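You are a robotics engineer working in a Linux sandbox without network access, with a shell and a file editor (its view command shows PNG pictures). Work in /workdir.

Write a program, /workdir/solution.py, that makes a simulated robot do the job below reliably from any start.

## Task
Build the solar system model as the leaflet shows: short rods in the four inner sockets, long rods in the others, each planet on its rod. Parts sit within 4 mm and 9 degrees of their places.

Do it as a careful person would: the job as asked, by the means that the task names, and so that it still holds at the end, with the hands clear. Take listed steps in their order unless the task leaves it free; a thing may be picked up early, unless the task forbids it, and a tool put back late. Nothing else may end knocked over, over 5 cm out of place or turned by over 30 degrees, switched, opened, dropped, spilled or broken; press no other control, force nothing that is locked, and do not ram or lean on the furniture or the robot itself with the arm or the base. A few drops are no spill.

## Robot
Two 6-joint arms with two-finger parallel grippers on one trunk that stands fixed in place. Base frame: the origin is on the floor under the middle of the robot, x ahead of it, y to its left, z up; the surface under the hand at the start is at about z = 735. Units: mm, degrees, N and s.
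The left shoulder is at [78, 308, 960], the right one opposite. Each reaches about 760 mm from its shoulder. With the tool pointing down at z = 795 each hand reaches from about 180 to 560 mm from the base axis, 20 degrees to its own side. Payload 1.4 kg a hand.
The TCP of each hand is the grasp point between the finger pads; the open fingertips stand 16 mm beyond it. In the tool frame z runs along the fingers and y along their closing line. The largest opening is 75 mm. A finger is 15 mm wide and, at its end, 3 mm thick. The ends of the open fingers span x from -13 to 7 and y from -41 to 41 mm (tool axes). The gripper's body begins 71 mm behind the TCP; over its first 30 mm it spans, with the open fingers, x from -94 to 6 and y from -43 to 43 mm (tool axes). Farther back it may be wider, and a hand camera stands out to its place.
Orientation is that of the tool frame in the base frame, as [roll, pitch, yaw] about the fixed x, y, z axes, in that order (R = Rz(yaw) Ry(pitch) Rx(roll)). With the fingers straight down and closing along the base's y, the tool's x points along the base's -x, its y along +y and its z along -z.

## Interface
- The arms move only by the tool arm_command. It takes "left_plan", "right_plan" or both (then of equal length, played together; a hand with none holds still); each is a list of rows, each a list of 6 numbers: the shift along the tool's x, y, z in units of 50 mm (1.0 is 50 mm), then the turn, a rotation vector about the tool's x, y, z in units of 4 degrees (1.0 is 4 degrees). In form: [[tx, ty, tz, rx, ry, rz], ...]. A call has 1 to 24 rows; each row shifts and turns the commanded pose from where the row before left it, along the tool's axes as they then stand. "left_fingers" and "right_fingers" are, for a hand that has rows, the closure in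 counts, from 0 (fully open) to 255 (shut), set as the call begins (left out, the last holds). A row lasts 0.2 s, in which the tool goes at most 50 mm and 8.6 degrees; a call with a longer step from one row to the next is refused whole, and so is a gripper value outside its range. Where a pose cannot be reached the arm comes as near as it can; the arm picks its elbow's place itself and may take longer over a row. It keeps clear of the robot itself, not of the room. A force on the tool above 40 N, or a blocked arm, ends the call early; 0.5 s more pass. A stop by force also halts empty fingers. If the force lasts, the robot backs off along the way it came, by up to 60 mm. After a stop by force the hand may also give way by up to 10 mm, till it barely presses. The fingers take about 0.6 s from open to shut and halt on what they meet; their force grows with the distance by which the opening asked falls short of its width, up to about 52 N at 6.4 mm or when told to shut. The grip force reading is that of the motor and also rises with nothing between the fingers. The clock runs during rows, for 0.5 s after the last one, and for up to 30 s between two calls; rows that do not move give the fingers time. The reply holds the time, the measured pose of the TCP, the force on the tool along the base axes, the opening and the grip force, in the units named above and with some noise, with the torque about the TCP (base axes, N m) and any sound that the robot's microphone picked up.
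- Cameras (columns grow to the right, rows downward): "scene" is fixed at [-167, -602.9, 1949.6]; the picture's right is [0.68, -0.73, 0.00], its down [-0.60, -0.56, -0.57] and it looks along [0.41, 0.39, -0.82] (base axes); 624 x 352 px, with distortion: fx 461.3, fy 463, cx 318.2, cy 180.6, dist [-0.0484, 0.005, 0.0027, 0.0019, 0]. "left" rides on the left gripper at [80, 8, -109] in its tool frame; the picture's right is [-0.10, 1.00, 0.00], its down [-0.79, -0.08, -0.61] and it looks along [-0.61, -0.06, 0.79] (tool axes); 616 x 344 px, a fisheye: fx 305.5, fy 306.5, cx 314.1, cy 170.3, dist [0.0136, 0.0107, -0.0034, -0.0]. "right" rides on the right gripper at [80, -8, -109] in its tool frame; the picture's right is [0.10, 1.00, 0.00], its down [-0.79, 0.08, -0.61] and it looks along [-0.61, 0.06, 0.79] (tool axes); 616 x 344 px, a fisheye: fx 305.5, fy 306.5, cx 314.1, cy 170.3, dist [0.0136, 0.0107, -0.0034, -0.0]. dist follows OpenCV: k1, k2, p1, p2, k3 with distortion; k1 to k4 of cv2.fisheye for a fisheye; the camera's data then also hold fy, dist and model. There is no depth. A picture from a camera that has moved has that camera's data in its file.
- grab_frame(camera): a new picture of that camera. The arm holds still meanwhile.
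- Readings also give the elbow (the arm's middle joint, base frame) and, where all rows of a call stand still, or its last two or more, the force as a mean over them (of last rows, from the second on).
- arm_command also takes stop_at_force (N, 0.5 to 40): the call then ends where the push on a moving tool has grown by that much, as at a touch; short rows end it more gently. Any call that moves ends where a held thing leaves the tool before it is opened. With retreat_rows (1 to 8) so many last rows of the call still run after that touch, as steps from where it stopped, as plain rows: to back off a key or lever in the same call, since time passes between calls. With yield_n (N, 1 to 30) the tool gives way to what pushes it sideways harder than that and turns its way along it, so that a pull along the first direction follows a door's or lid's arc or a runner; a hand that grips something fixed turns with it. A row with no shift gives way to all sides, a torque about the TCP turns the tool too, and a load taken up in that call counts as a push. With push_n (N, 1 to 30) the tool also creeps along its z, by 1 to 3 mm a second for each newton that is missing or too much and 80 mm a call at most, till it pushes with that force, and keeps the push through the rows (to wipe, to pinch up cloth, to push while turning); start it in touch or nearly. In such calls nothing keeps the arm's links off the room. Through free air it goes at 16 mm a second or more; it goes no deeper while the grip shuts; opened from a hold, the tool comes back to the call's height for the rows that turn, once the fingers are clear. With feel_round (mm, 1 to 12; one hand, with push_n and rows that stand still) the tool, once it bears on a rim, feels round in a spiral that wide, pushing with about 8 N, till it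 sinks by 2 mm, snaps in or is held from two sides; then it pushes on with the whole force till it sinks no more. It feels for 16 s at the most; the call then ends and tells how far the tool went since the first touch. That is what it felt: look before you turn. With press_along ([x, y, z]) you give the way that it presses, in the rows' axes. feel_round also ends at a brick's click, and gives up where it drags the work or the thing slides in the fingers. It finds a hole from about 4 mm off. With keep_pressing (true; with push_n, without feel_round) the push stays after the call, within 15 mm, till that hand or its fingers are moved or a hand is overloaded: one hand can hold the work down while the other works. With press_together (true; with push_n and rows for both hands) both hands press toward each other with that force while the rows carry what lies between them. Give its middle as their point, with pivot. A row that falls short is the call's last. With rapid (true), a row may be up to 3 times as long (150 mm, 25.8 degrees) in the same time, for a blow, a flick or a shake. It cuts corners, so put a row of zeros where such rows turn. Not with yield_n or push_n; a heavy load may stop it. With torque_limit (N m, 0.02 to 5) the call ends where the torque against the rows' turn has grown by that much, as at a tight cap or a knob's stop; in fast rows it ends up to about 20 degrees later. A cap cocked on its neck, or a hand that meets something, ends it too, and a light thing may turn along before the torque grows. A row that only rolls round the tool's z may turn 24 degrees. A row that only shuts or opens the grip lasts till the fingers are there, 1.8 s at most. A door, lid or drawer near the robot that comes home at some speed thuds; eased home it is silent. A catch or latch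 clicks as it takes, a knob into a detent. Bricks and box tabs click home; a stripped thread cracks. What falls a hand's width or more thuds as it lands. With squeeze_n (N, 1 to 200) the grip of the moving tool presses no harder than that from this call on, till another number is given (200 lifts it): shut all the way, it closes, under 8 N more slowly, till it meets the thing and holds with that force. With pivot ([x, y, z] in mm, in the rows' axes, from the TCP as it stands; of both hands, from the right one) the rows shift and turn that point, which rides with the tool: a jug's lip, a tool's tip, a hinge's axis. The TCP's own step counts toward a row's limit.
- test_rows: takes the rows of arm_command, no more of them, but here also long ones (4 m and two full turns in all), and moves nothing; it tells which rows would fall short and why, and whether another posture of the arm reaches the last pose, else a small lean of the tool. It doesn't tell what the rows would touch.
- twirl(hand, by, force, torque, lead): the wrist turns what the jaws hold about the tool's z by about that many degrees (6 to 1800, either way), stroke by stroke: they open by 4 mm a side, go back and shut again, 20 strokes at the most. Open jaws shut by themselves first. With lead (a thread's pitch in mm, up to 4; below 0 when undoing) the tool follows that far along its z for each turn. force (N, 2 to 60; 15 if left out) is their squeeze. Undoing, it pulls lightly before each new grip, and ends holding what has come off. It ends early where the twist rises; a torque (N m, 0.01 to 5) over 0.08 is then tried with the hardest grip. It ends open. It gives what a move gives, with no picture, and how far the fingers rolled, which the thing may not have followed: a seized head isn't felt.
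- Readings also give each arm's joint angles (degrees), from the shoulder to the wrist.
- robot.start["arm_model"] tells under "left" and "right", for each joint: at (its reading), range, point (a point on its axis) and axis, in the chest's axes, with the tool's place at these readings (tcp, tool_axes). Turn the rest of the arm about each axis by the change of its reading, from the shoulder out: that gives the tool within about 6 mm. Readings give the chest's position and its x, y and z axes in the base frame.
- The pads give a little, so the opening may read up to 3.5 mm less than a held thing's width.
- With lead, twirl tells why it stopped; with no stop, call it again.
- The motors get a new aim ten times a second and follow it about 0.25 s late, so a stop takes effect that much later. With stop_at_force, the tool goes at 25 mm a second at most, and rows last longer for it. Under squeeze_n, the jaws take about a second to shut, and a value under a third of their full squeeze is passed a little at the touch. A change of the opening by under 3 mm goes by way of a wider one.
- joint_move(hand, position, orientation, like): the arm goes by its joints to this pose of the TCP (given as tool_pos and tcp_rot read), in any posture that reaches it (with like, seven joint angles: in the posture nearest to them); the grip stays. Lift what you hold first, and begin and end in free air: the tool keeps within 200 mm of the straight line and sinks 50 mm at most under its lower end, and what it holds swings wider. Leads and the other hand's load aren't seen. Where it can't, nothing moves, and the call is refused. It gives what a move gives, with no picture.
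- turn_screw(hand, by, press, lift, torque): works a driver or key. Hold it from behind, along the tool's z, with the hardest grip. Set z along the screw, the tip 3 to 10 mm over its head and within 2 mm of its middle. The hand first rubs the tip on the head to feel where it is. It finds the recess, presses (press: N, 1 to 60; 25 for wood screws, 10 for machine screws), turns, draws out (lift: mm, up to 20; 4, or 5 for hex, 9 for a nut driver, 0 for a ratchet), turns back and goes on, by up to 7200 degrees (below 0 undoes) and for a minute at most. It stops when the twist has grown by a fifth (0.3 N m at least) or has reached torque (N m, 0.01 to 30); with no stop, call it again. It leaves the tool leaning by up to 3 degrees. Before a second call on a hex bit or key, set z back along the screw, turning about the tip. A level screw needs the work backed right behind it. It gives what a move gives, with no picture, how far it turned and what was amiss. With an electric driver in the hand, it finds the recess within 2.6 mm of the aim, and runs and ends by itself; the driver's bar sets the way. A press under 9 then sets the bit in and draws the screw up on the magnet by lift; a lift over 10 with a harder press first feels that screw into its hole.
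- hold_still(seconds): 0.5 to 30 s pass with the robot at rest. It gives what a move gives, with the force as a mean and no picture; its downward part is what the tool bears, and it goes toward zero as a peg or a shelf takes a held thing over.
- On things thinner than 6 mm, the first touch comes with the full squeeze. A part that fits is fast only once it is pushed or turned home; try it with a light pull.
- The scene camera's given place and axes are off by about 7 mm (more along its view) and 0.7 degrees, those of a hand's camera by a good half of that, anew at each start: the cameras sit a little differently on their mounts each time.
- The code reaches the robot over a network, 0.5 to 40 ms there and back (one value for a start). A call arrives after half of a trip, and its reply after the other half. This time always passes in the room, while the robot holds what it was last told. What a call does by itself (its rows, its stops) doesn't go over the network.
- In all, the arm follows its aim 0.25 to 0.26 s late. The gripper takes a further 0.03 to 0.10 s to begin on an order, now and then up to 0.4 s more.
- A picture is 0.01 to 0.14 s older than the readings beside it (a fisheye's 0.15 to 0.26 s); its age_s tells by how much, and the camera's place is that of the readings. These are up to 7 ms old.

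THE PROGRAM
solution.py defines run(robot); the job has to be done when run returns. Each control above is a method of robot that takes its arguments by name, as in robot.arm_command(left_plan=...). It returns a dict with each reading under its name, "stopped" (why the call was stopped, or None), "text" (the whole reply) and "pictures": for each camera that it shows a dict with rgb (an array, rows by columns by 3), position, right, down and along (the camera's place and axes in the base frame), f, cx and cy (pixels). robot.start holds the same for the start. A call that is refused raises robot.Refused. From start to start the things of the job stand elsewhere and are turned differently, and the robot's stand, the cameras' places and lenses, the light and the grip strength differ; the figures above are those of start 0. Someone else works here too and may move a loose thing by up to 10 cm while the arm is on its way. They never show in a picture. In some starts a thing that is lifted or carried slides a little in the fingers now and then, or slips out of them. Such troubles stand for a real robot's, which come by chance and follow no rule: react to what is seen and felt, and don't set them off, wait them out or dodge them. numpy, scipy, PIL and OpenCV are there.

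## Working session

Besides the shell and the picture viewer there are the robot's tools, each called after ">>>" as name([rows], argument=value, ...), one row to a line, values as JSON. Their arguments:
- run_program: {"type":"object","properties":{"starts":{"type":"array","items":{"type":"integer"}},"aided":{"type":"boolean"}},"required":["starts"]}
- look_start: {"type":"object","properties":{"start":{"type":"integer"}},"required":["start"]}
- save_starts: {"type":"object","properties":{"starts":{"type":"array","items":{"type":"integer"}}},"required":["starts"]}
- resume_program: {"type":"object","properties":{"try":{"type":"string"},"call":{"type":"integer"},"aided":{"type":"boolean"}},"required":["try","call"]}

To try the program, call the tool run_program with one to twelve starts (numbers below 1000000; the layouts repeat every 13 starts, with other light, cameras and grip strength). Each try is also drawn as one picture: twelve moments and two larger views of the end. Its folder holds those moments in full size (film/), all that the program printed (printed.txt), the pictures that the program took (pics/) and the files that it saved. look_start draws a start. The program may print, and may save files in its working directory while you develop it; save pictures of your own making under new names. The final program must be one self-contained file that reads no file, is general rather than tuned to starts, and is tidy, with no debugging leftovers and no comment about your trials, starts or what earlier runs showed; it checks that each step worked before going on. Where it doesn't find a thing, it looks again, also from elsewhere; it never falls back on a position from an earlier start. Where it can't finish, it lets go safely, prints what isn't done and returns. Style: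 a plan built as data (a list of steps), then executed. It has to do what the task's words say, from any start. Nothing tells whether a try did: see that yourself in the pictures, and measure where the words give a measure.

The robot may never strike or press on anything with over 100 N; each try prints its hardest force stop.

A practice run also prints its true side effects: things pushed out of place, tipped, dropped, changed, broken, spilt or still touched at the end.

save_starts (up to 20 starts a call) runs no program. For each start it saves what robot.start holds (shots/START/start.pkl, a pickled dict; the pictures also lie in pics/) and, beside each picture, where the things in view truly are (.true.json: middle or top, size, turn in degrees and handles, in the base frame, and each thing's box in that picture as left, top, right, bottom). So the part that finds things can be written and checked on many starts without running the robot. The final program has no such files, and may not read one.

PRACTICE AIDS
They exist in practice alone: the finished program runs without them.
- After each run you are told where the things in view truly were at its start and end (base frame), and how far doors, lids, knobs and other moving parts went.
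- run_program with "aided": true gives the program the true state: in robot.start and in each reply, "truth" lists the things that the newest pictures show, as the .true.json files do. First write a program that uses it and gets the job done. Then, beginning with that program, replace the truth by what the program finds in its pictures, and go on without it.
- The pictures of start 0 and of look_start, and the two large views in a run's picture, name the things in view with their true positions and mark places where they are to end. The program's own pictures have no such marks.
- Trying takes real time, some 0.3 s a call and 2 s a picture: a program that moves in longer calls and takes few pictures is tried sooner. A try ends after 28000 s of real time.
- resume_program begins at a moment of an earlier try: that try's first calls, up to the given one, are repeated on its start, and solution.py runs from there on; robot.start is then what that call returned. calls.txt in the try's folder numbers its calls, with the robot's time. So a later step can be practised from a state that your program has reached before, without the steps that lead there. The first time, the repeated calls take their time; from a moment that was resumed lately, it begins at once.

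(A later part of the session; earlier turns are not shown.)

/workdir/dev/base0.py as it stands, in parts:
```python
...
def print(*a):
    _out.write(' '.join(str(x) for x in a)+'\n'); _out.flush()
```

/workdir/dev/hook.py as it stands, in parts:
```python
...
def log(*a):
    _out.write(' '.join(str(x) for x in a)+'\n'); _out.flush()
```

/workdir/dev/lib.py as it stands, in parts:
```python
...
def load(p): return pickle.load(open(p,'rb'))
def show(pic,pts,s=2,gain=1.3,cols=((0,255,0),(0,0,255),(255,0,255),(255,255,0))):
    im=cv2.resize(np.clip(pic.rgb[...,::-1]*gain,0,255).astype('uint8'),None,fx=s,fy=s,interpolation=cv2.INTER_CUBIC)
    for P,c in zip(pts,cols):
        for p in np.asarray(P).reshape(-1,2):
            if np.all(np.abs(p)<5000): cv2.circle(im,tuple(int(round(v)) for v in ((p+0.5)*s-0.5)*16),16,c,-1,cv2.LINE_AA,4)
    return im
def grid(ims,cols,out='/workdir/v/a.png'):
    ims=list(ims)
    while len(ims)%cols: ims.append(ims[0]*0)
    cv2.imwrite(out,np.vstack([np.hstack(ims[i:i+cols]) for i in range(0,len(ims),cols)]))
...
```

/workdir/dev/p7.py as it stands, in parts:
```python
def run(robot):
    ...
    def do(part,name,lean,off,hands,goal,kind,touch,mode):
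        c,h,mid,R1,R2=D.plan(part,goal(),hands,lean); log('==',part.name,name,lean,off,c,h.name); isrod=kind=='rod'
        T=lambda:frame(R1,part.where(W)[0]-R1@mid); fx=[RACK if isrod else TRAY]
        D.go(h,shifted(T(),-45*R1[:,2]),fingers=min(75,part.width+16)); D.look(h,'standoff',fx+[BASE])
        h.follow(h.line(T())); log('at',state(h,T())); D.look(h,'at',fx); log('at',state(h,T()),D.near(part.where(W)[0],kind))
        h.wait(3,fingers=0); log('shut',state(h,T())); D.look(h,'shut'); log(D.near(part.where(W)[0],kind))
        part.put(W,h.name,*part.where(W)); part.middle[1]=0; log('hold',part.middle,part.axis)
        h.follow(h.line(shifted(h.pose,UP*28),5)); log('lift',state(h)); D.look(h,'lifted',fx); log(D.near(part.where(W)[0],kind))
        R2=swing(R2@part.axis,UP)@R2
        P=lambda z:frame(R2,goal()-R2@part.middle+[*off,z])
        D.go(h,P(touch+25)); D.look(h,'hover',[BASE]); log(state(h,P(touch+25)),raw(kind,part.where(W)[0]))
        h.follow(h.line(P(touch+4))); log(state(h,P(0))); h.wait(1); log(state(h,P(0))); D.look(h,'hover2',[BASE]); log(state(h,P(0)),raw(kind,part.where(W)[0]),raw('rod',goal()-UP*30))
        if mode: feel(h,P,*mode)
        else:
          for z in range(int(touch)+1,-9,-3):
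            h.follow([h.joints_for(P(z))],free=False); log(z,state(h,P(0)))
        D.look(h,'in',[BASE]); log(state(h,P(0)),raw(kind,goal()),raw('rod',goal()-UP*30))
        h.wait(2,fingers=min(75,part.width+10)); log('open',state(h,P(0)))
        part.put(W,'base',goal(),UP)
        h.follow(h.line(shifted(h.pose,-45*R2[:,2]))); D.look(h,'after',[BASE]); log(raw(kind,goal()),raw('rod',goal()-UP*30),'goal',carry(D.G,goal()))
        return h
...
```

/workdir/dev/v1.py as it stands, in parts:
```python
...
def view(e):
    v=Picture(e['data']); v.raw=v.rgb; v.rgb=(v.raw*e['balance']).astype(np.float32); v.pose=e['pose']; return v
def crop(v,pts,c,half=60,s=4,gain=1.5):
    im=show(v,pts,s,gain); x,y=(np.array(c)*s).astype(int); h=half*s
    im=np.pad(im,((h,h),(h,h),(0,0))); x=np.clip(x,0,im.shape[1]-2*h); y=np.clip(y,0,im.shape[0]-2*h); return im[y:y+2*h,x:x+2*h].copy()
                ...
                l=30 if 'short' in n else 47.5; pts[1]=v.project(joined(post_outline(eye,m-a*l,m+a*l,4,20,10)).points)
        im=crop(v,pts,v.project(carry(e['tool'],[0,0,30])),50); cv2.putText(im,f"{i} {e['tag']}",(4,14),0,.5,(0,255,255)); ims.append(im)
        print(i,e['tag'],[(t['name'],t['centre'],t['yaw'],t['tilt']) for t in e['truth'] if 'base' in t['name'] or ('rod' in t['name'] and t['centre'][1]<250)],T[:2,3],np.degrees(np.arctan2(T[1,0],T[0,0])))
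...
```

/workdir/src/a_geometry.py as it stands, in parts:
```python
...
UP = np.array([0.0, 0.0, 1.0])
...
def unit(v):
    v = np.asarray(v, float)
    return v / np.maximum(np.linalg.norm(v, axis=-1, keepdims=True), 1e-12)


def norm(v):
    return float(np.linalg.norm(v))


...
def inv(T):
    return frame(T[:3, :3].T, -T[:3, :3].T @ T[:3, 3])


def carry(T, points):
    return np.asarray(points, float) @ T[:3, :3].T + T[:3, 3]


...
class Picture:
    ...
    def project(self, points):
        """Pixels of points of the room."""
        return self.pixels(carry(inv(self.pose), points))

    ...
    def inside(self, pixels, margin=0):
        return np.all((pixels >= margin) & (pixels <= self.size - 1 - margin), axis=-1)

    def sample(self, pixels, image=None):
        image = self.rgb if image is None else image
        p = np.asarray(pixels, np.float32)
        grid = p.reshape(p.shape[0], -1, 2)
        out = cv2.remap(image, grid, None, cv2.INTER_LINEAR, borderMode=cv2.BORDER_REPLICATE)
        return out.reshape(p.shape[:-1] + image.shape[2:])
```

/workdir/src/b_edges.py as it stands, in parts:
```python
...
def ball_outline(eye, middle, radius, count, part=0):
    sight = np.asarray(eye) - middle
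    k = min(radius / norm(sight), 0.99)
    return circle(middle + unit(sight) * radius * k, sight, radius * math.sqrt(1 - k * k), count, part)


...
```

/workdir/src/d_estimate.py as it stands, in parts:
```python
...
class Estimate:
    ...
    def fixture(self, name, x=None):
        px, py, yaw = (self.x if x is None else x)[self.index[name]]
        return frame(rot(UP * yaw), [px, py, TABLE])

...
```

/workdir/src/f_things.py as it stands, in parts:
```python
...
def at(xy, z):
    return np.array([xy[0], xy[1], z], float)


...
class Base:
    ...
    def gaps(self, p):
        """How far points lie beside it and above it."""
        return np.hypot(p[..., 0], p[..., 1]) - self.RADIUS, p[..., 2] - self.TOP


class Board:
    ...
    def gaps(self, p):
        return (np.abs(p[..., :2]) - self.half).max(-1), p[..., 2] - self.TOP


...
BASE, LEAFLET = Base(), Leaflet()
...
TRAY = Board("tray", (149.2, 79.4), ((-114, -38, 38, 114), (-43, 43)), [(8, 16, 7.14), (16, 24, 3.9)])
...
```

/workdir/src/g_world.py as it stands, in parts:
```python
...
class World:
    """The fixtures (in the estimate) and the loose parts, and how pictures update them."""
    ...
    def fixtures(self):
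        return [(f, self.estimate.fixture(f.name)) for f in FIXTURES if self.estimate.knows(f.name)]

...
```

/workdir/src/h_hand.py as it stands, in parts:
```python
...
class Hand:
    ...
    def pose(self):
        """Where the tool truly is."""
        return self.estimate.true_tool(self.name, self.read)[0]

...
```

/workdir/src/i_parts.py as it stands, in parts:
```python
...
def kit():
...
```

View /workdir/v/a.png

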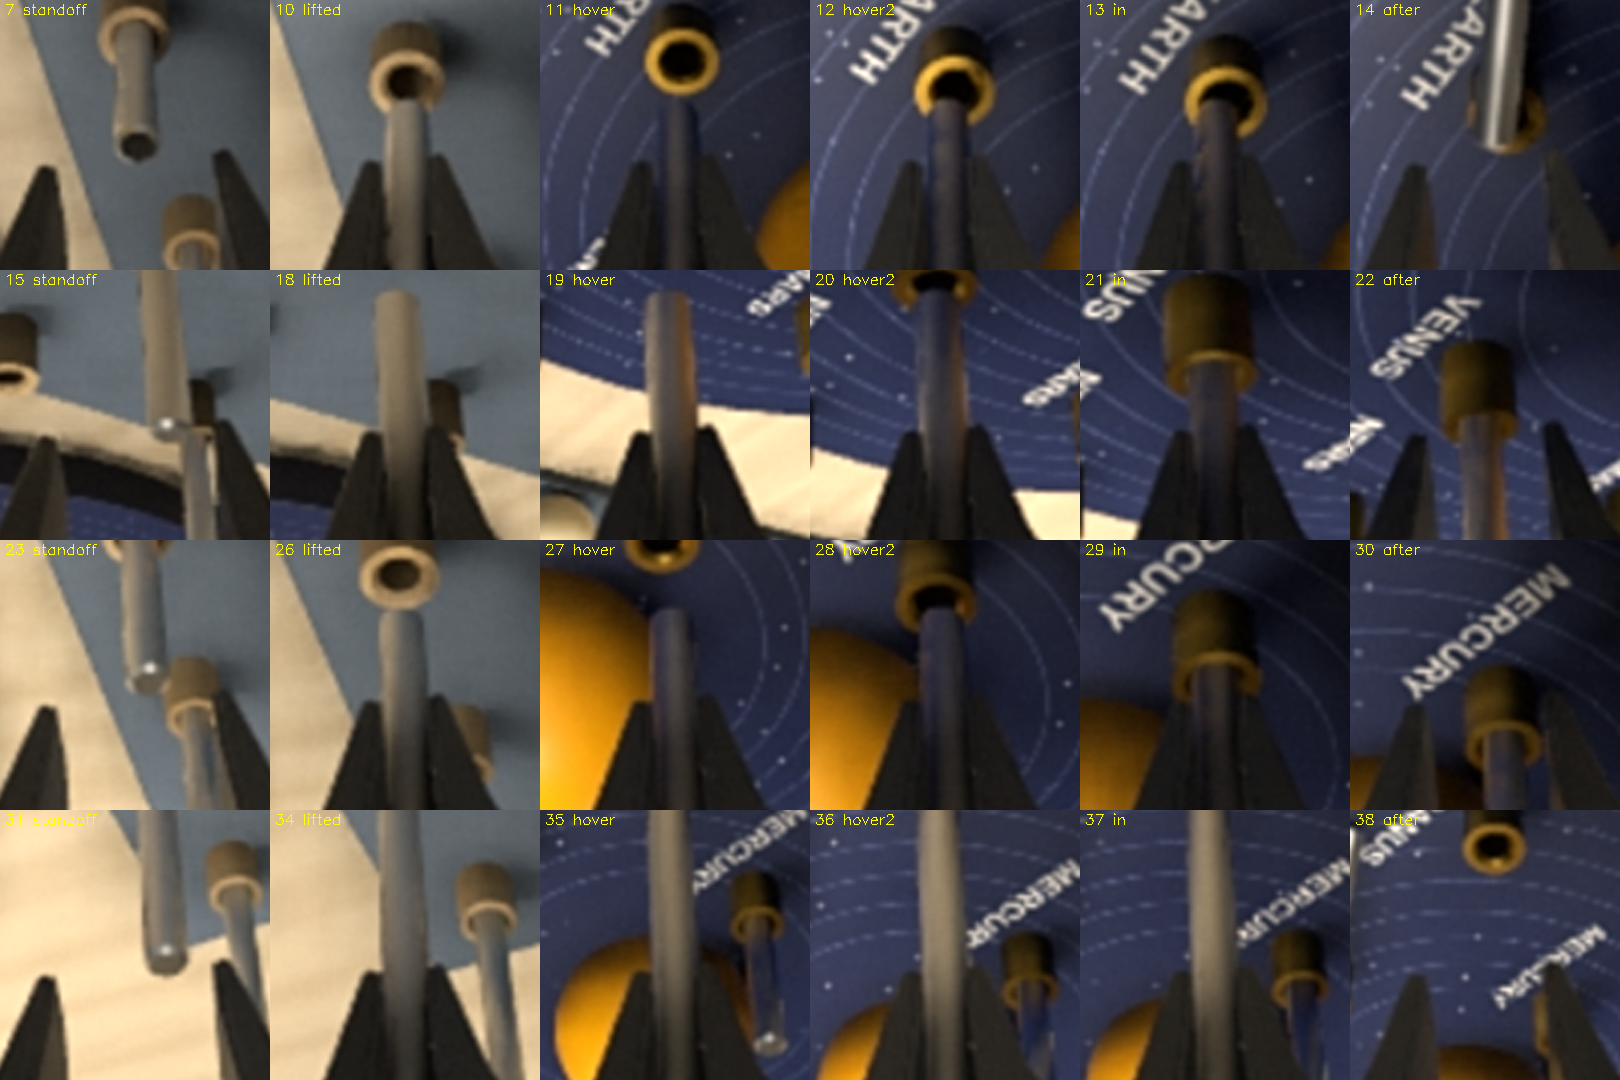

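```bash
cd /workdir/dev; cat s2.py s3.py; python3 - <<'E'
from lib import *
import __main__
K=load('keep.pkl')
print(len(K),[type(x) for x in K[0]],len(K[0][2]))
ims=[]
for f,E,V,truth,G in K:
    t=truth.get('Venus'); p=carry(inv(G),t['centre'])
    best=sorted([v for v in V if v.inside(v.project(p),15) and v.sample(v.project(p)[None],v.blocked)[0]<.5],key=lambda v:norm(v.pose[:3,3]-p))[:2]
    for v in best:
        c=v.project(p); im=show(v,[],3,1); h=100; im=np.pad(im,((h,h),(h,h),(0,0))); x,y=(c*3).astype(int); ims.append(im[y:y+2*h,x:x+2*h])
grid(ims,7)
E
```

```text
from s1 import *
def align(E,L,truth):
    rods=np.mean([t['centre'] for t in {tuple(t['centre']):t for e in L['log'] for t in e['truth'] if t['name'] in('short rod','long rod')}.values()],0)
    A=np.array([E.fixture('base')[:3,3],E.fixture('rack')[:3,3]]); B=np.array([[*truth['solar system base']['centre'][:2],735],[*rods[:2],735]])
    R=swing(A[1]-A[0],B[1]-B[0]); return frame(R,B.mean(0)-R@A.mean(0))
if __name__=='__main__':
  out=[]
  for f in SURVEYS:
    L,E,W,H,V,truth=survey(f,False); G=align(E,L,truth); out.append((L,E,W,V,truth,G))
    s=f[14:25]+f' {np.degrees(rotvec((G@E.fixture("base"))[:3,:3]))[2]-truth["solar system base"]["yaw"]-90:.1f}'
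    for h in HANDS:
        rd=readpose(L['start'],h); s+=f' {h} {gap(G@E.true_tool(h,rd)[0],rd)[:3].round(0)}'
        rd=frame(aimed(0,0),[400,150 if h=='left' else -150,800]); s+=f' {gap(G@E.true_tool(h,rd)[0],rd)[:3].round(0)} {np.degrees(E.x[E.index[h]][:6]).round(1)}'
    print(s)
  pickle.dump([(E.x,E.P,E.index,E.mount,G) for L,E,W,V,truth,G in out],open('dev/surveys.pkl','wb'))
from s2 import *
RAD=dict(Mercury=12,Venus=15.5,Earth=16,Mars=13.5,Jupiter=25,Saturn=20,Uranus=18.5,Neptune=17.5)
rows=[]; stats={n:[] for n in RAD}; keep=[]
for f in SURVEYS:
    L,E,W,H,V,truth=survey(f,False); G=align(E,L,truth); row=[]
    print(f[14:25],G[:2,3],np.degrees(rotvec(G[:3,:3]))[2].round(1),[n for n in RAD if n not in truth])
    al=[W.place(v) for v in V['right']+V['left']]; keep.append((f,E,al,truth,G))
    for n,r in RAD.items():
        crop=np.zeros((100,100,3),'uint8')
        if n in truth:
            c=carry(inv(G),truth[n]['centre']); best=0
            for v in al:
                o=ball_outline(v.pose[:3,3],c,r*.6,12).points; px=v.project(o)
                if v.inside(px,6).all() and v.sample(px,v.blocked).max()<.5:
                    stats[n].append([np.median(v.sample(px,im)) for im in(v.warmth,v.green,v.light)])
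                    sz=np.ptp(px[:,0])
                    if sz>best:
                        best=sz; m=v.project(c); s=sz*1.4
                        crop=np.clip(cv2.warpAffine(v.rgb,np.array([[s/50,0,m[0]-s],[0,s/50,m[1]-s]]),(100,100),flags=cv2.INTER_CUBIC|cv2.WARP_INVERSE_MAP)[...,::-1]*1.2,0,255).astype('uint8')
        row.append(crop)
    rows.append(np.vstack(row))
cv2.imwrite('v/a.png',np.hstack(rows)); pickle.dump(keep,open('dev/keep.pkl','wb'))
for n,s in stats.items():
    if s: print(n,len(s),np.percentile(s,[3,50,97],axis=0).T.tolist().__repr__() and np.percentile(s,[3,50,97],axis=0).T.round(2).tolist())
13 [<class 'str'>, <class 'lib.Estimate'>, <class 'list'>, <class 'dict'>, <class 'numpy.ndarray'>] 7
```

View /workdir/v/a.png

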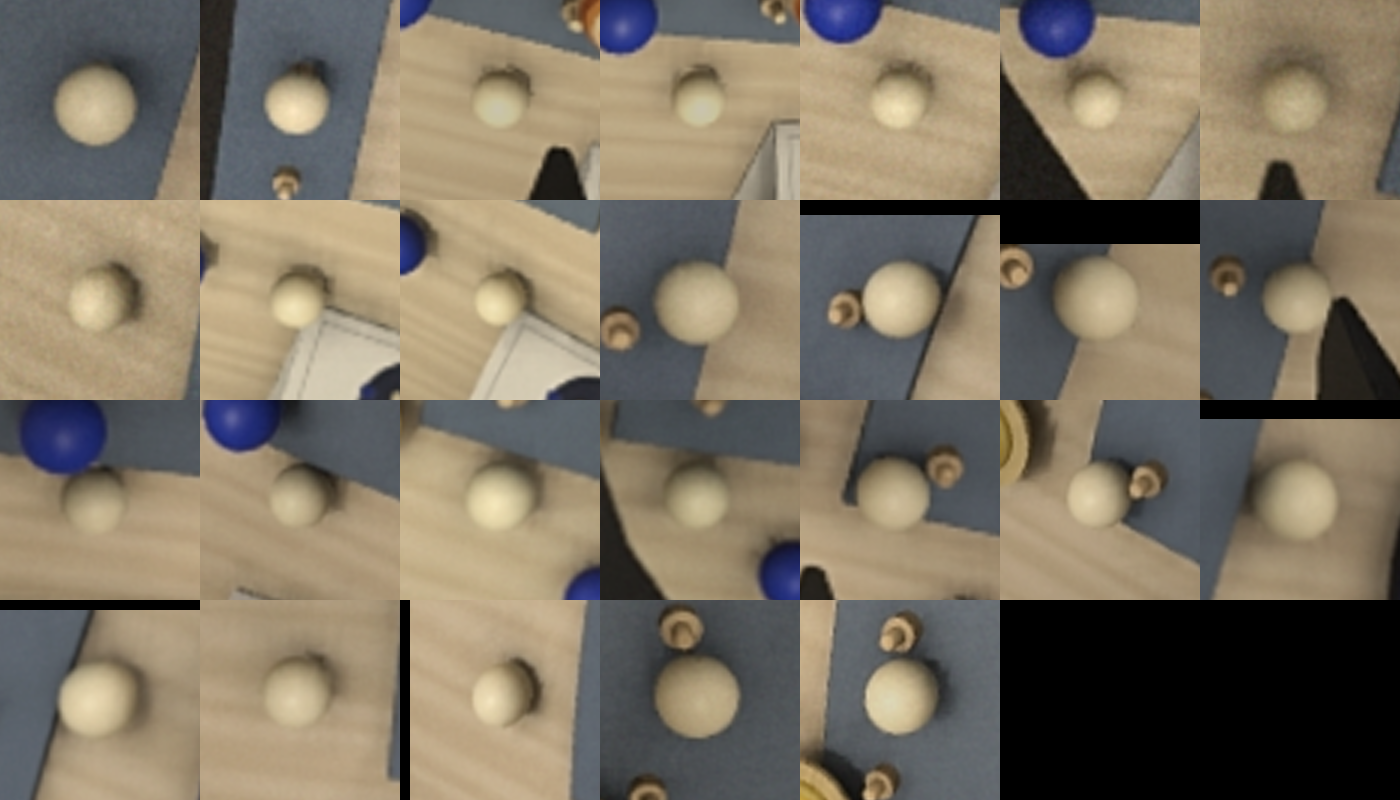

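```bash
cd /workdir/dev; cat > d1.py <<'E'
from lib import *
K=load('keep.pkl'); rods,planets=kit(); stats={n:[] for n in planets}; stats['wood']=[]
for f,E,V,truth,G in K:
    if 'Neptune' not in truth:
        g=np.mgrid[170:750:2.,-550:100:2.,751:752].reshape(3,-1).T; s=np.zeros(len(g)); n=s+.5
        for v in V:
            px=v.project(g); ok=v.inside(px,3); s+=ok*v.sample(px.reshape(290,-1,2),cv2.blur(np.float32((v.warmth<-1.15)&(v.green<-.2)),(15,15))).ravel(); n=n+ok
        c=g[np.argmax(s/n)]; truth['Neptune']=dict(centre=carry(G,c),tilt=-1,guess=True); print(f[14:25],c,(s/n).max())
    for n,p in planets.items():
        if n not in truth: print('missing',n); continue
        c=carry(inv(G),truth[n]['centre'])
        for v in V:
            px=v.project(np.vstack([ball_outline(v.pose[:3,3],c,p.radius*k,12).points for k in(.3,.55,.7)]))
            if v.inside(px,6).all() and v.sample(px,v.blocked).max()<.5:
                stats[n].append(np.stack([v.sample(px,im) for im in(v.warmth,v.green,v.light)],1))
                if n=='Venus' and truth[n]['foot_top_z'][0]<737:
                    px=v.project(ball_outline(v.pose[:3,3],c,p.radius*1.4,36).points); stats['wood'].append(np.stack([v.sample(px,im) for im in(v.warmth,v.green,v.light)],1))
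for n,s in stats.items(): print(n,len(s),*np.percentile(np.vstack(s),[5,25,50,75,95],axis=0).T)
for k in K:
    for v in k[2]: v.raw=None; v.rgb=v.rgb.astype(np.float16)
pickle.dump([(k[0],k[3],k[4]) for k in K],open('truths.pkl','wb'))
E
python3 d1.py
```

```text
008_start13 [ 638. -416.  751.] 0.04937037030855815
007_start1/ [ 606. -196.  751.] 0.007703704138596852
008_start15 [ 592. -264.  751.] 0.03516666740179062
008_start16 [ 640. -142.  751.] 0.004240740835666656
007_start4/ [ 170. -550.  751.] 0.0
008_start18 [ 536. -358.  751.] 0.08933333655198415
008_start19 [ 594. -294.  751.] 0.02040740897258123
008_start20 [ 522. -264.  751.] 0.02175213683110017
008_start21 [ 614. -192.  751.] 0.027851852277914684
008_start22 [ 606. -226.  751.] 0.01770370379090309
008_start23 [ 604. -382.  751.] 0.01837037205696106
008_start24 [ 652. -340.  751.] 0.0053333334624767305
008_start25 [ 578. -236.  751.] 0.0005925926690300306
Mercury 33 [0.05 0.1  0.13 0.18 0.28] [-0.    0.    0.01  0.02  0.04] [-0.94 -0.54 -0.36 -0.23 -0.09]
Venus 70 [0.25 0.29 0.31 0.34 0.41] [0.06 0.06 0.07 0.08 0.09] [-0.32 -0.02  0.12  0.23  0.33]
Earth 30 [-1.16 -0.97 -0.71 -0.38 -0.07] [-0.    0.06  0.12  0.25  0.5 ] [-1.18 -0.76 -0.56 -0.36  0.1 ]
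Mars 32 [0.36 0.91 1.23 1.35 1.44] [-0.33 -0.31 -0.29 -0.22 -0.05] [-1.14 -0.81 -0.62 -0.42  0.04]
Jupiter 70 [0.45 0.61 0.89 1.07 1.23] [0.03 0.05 0.06 0.08 0.12] [-0.67 -0.4  -0.19 -0.02  0.2 ]
Saturn 58 [0.61 0.85 0.96 1.06 1.16] [0.14 0.25 0.3  0.34 0.37] [-0.39 -0.22 -0.12 -0.01  0.12]
Uranus 38 [-0.69 -0.65 -0.61 -0.57 -0.47] [0.31 0.36 0.38 0.39 0.41] [-0.72 -0.39 -0.24 -0.12  0.01]
Neptune 71 [-1.12 -1.   -0.84 -0.32  0.35] [-0.34 -0.32 -0.3  -0.18  0.05] [-1.2  -0.83 -0.62 -0.45  0.02]
wood 43 [-0.07  0.32  0.34  0.35  0.38] [0.   0.04 0.05 0.06 0.07] [-0.6  -0.23 -0.02  0.06  0.13]
```

```bash
cd /workdir; python3 - <<'E'
import re
p='src/a_geometry.py'; s=open(p).read()
old=s[s.index("    def sample(self"):]
new='''    def sample(self, pixels, image=None):
        image = self.rgb if image is None else image
        flat = np.asarray(pixels, np.float32).reshape(-1, 2)
        grid = np.pad(flat, ((0, 256 - len(flat) % 256), (0, 0))).reshape(-1, 256, 2)
        out = cv2.remap(image, grid, None, cv2.INTER_LINEAR, borderMode=cv2.BORDER_REPLICATE)
        return out.reshape(-1, *image.shape[2:])[:len(flat)].reshape(np.shape(pixels)[:-1] + image.shape[2:])
'''
open(p,'w').write(s.replace(old,new))
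E
cd dev; cat > d2.py <<'E'
from lib import *
import time
COL=dict(Mercury=((.14,.01,-.4),(.09,.025,.35)),Venus=((.31,.072,.1),(.06,.018,.3)),Earth=((-.7,.17,-.55),(.45,.16,.45)),Mars=((1.2,-.28,-.62),(.35,.1,.45)),
 Jupiter=((.86,.065,-.2),(.28,.05,.35)),Saturn=((.95,.3,-.12),(.2,.07,.3)),Uranus=((-.61,.38,-.27),(.15,.06,.35)),Neptune=((-.95,-.31,-.65),(.22,.06,.45)))
def likeness(view,n):
    d=sum(((c-m)/s)**2 for c,m,s in zip((view.warmth,view.green,view.light),*COL[n])); return np.float32(1/(1+(d/6)**2))
def grain(view):
    logs=np.log(view.rgb+12); gx,gy=(cv2.Sobel(cv2.GaussianBlur(logs,(0,0),.9),-1,*d)/8 for d in((1,0),(0,1)))
    a,b,c=(cv2.GaussianBlur(x.mean(2),(0,0),1.2) for x in(gx*gx,gy*gy,gx*gy))
    return np.dstack([a-b,2*c])/(a+b+np.float32(0.008)**2)[...,None]
A=np.arange(20)*np.pi/10
def scores(view,n,r,P,gr):
    c=view.project(P); out=np.zeros(len(P)); seen=view.inside(c,8)&(view.sample(c,view.blocked)<.5); like=likeness(view,n)
    i=np.flatnonzero(seen&(view.sample(c,cv2.blur(like,(9,9)))>.2)); c=c[i]
    sight=unit(P[i]-view.pose[:3,3]); u=unit(np.cross(sight,view.pose[:3,1]))
    U,V=(view.project(P[i]+r*w)-c for w in(u,np.cross(sight,u)))
    sp=np.cos(A)[:,None]*U[:,None]+np.sin(A)[:,None]*V[:,None]; c=c[:,None]
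    inside=np.mean([view.sample(c+k*sp,like).mean(1) for k in(.35,.7)],0)
    nx,ny=np.moveaxis(unit(sp),-1,0); dbl=np.stack([nx*nx-ny*ny,2*nx*ny],-1)
    rnd=np.mean([np.sum(view.sample(c+k*sp,gr)*dbl,-1).mean(1) for k in(.88,1.05)],0)
    out[i]=inside*np.maximum(rnd,0); return out,seen
if __name__=='__main__':
  K=load('keep.pkl'); rods,planets=kit(); TR=load('truths.pkl')
  for (f,E,V,_,G),(_,truth,_) in zip(K,TR):
    t0=time.time(); W=World(E); g=np.mgrid[150:800:4.,-700:500:4.,0:1].reshape(3,-1).T; sh=(163,300); GR=[grain(v) for v in V]; s=f[14:25]
    floor=np.full(len(g),735.)
    for fx,T in W.fixtures():
        if fx is not LEAFLET: floor[fx.gaps(carry(inv(T),g+UP*735))[0]<0]+=fx.TOP
    T=E.fixture('tray')
    for xy in TRAY.places: floor[np.linalg.norm(g[:,:2]-carry(T,at(xy,0))[:2],axis=1)<10]+=8
    for n,p in planets.items():
        P=g+UP*(floor+p.drop)[:,None]; tot=cnt=0
        for v,gr in zip(V,GR):
            a,seen=scores(v,n,p.radius,P,gr); tot=tot+cv2.dilate(a.reshape(sh),np.ones((3,3))).ravel()*seen+.1*a; cnt=cnt+seen
        S=tot/(cnt+.5); d=np.linalg.norm(P-carry(inv(G),truth[n]['centre']),axis=1); j=np.argmax(S*(d>25))
        s+=f' {n[:3]} {S[d<12].max():.2f}/{S[j]:.2f}'+(str(P[j,:2]) if S[j]>.6*S[d<12].max() else '')
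    print(s,round(time.time()-t0,1))
E
python3 d2.py
```

```text
008_start13 Mer 0.37/0.31[210. -36.] Ven 0.81/0.49[ 486. -348.] Ear 0.49/0.65[ 274. -240.] Mar 0.55/0.10 Jup 0.63/0.31 Sat 0.63/0.52[ 486. -460.] Ura 0.72/0.10 Nep 0.82/0.37 3.9
007_start1/ Mer 0.48/0.29[ 222. -632.] Ven 0.38/0.27[590. 436.] Ear 0.42/0.65[ 406. -176.] Mar 0.66/0.02 Jup 0.60/0.29 Sat 0.61/0.25 Ura 0.72/0.09 Nep 0.47/0.70[ 594. -212.] 3.3
008_start15 Mer 0.41/0.31[166.   0.] Ven 0.48/0.31[418. 392.] Ear 0.48/0.67[ 394. -160.] Mar 0.54/0.07 Jup 0.60/0.34 Sat 0.73/0.17 Ura 0.74/0.11 Nep 0.69/0.28 3.6
008_start16 Mer 0.69/0.29 Ven 0.50/0.33[ 366. -268.] Ear 0.52/0.56[ 370. -352.] Mar 0.55/0.07 Jup 0.57/0.32 Sat 0.76/0.19 Ura 0.68/0.25 Nep 0.51/0.09 2.8
007_start4/ Mer 0.61/0.29 Ven 0.47/0.34[430. 164.] Ear 0.50/0.55[ 406. -396.] Mar 0.53/0.02 Jup 0.56/0.37[ 650. -380.] Sat 0.74/0.24 Ura 0.61/0.23 Nep 0.00/0.73[ 702. -288.] 2.8
008_start18 Mer 0.57/0.35[254. 408.] Ven 0.78/0.25 Ear 0.42/0.70[ 330. -256.] Mar 0.57/0.06 Jup 0.63/0.41[ 522. -284.] Sat 0.65/0.23 Ura 0.70/0.11 Nep 0.64/0.32 2.5
008_start19 Mer 0.38/0.28[682. 168.] Ven 0.69/0.29 Ear 0.30/0.66[ 254. -228.] Mar 0.34/0.03 Jup 0.54/0.35[ 522. -412.] Sat 0.61/0.19 Ura 0.74/0.09 Nep 0.85/0.22 2.9
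008_start20 Mer 0.65/0.27 Ven 0.39/0.30[486. 384.] Ear 0.46/0.62[ 330. -160.] Mar 0.58/0.06 Jup 0.67/0.34 Sat 0.79/0.36 Ura 0.65/0.06 Nep 0.43/0.72[ 502. -268.] 3.3
008_start21 Mer 0.61/0.33 Ven 0.53/0.34[ 562. -280.] Ear 0.44/0.62[ 246. -120.] Mar 0.63/0.07 Jup 0.56/0.31 Sat 0.74/0.18 Ura 0.67/0.08 Nep 0.73/0.58[ 590. -200.] 3.2
008_start22 Mer 0.50/0.29 Ven 0.45/0.29[342. 212.] Ear 0.52/0.59[ 350. -152.] Mar 0.57/0.08 Jup 0.64/0.31 Sat 0.72/0.24 Ura 0.66/0.09 Nep 0.87/0.17 3.1
008_start23 Mer 0.57/0.26 Ven 0.64/0.27 Ear 0.44/0.64[ 350. -316.] Mar 0.51/0.05 Jup 0.53/0.34[ 542. -316.] Sat 0.71/0.27 Ura 0.65/0.17 Nep 0.85/0.27 3.5
008_start24 Mer 0.59/0.34 Ven 0.45/0.33[ 550. -420.] Ear 0.45/0.60[ 358. -400.] Mar 0.61/0.08 Jup 0.58/0.34 Sat 0.76/0.20 Ura 0.67/0.10 Nep 0.81/0.22 3.5
008_start25 Mer 0.58/0.29 Ven 0.74/0.27 Ear 0.55/0.59[ 302. -256.] Mar 0.54/0.02 Jup 0.60/0.40[ 550. -116.] Sat 0.75/0.42 Ura 0.64/0.10 Nep 0.44/0.84[ 570. -212.] 2.8
```

```bash
cd /workdir/dev; python3 - <<'E'
from v1 import *
L=load('/workdir/runs/012_start5/log.pkl')
ims=[]
for i,e in enumerate(L['pics']):
    if e['tag'] in('standoff','lifted','hover2','after') and i>=55:
        v=view(e); im=crop(v,[],v.project(carry(e['tool'],[0,0,20])),85,2,1.2)[20:320,30:310]; cv2.putText(im,f"{i} {e['tag']}",(4,14),0,.5,(0,255,255)); ims.append(im)
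ims=np.array(ims).reshape(6,4,*ims[0].shape).transpose(1,0,2,3,4).reshape(24,*ims[0].shape)
grid(list(ims),6)
E
```

```text
(no output)
```

View /workdir/v/a.png

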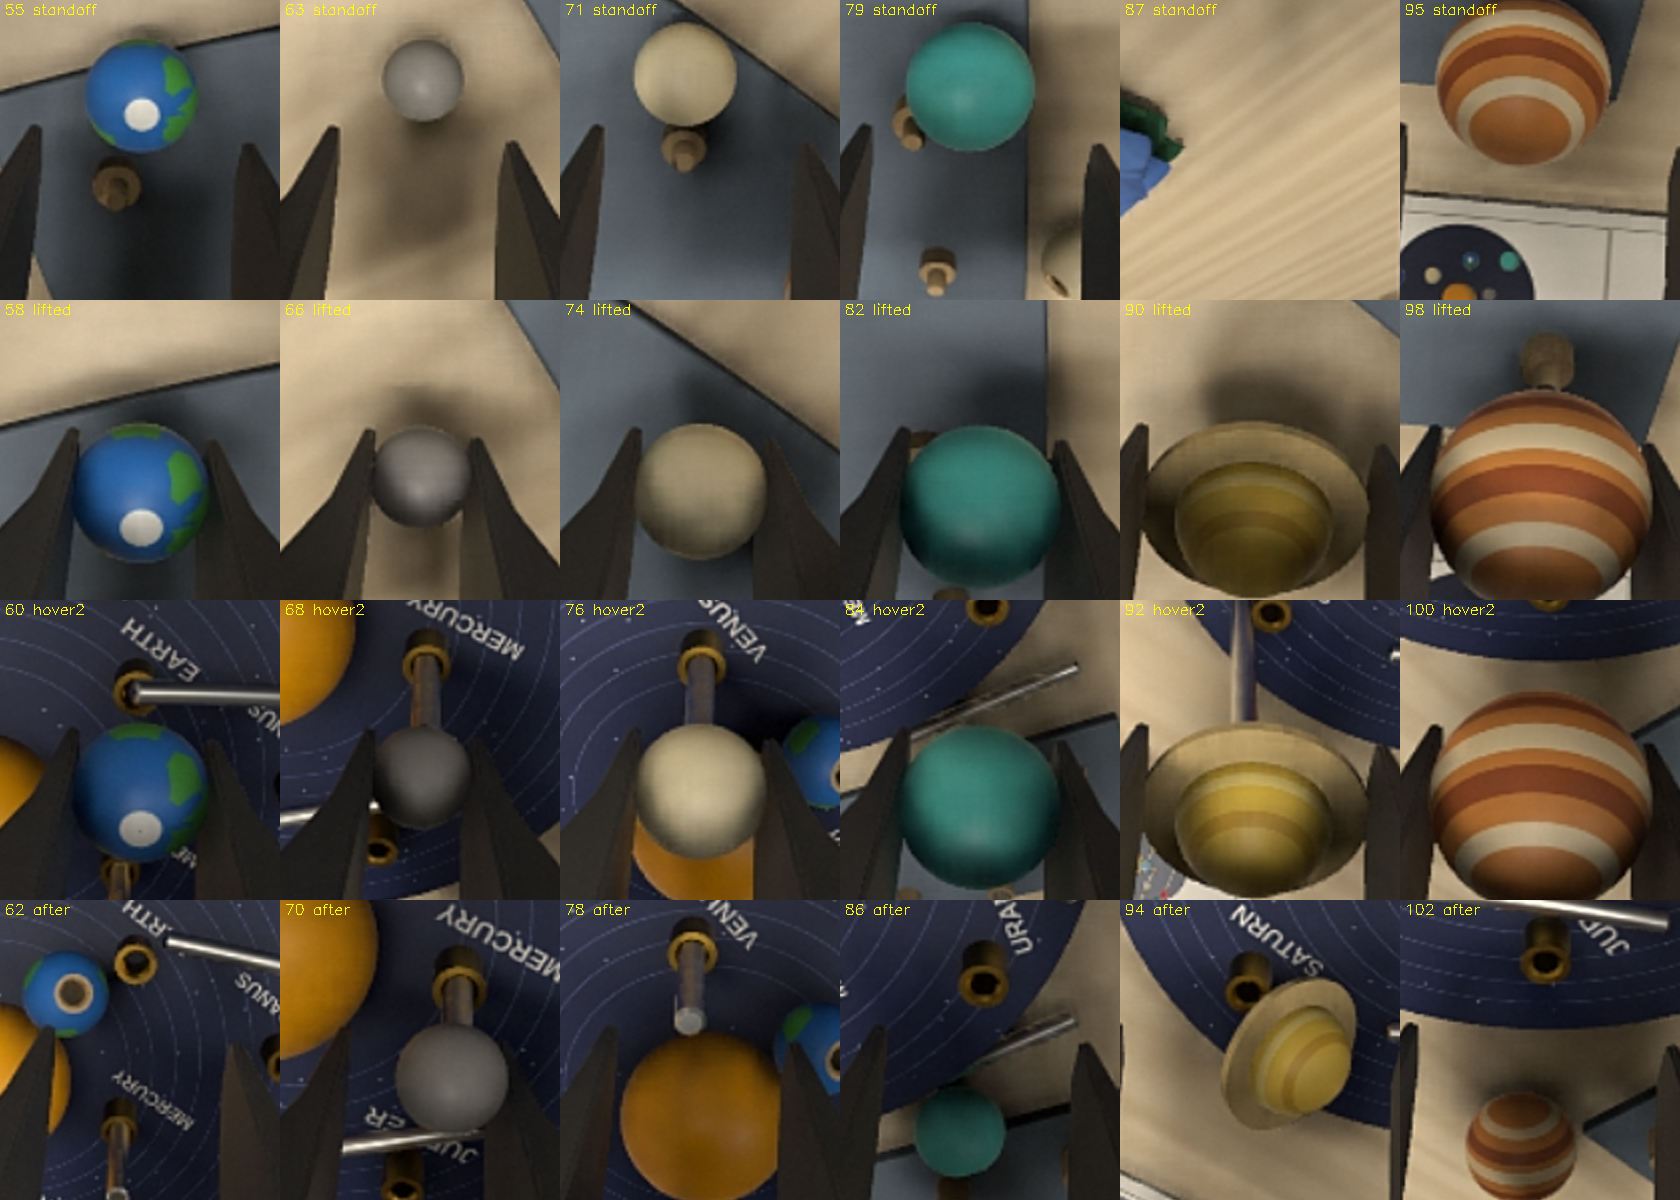

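```bash
cd /workdir; grep -A14 "== Saturn" runs/012_start5/out.txt | cut -c1-260; cd dev; python3 - <<'E'
from v1 import *
L=load('/workdir/runs/012_start5/log.pkl')
grid([show(view(L['pics'][i]),[],1,1) for i in (87,88,89,90)],2)
E
```

```text
== Saturn Saturn None (0, 0) 0.3176163659639583 right
   go right [ 486. -431.  800.] err [124.57  39.85 167.1   -6.27 -19.07  13.4 ] stopped in row 24 (right hand): the force on the tool passed its limit at 40 N (the readings are from after the stop); the commanded pose is now the measured one 407.2
   look 87 standoff [None, None]
at [-13.7    4.64  10.6   -0.07   1.22   1.23] F[ 0.2 -0.1  2. ] w73.6 g0.0  []
   look 88 at [None]
at [-13.45   4.7   11.11  -0.11   1.32   1.2 ] F[ 0.2 -0.1  2. ] w73.6 g0.0  [] ('ringed yellow planet', 'off', array([0. , 0. , 0.5]), 'tilt', 0, [735.0, 774.0])
shut [-14.06   4.45   9.89  -0.07   1.38   0.62] F[-1.3  0.6  1.5] w54.9 g51.6  []
('ringed yellow planet', 'off', array([-5. , -5. ,  0.5]), 'tilt', 0, [735.0, 774.0])
hold [-11.31   0.    12.93] [-0.12 -0.02 -0.99]
lift  F[ 0.1  0.1 -1.6] w54.9 g51.6  []
   look 90 lifted [None]
('ringed yellow planet', 'off', array([ 2.2, -0.2, -0.7]), 'tilt', 1, [756.0, 795.0])
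   go right [465. -53. 903.] err [ 0.18  0.1   1.76 -0.07 -0.16 -0.15] None 423.5
   look 91 hover [(215, 0.9)]
[-0.06 -1.34  2.14 -0.06 -0.35 -0.19] F[-5.1 -2.4 -2.3] w54.8 g51.3  [] ('ringed yellow planet', [479.0, -53.0, 896.0], 1, [876.0, 916.0])
```

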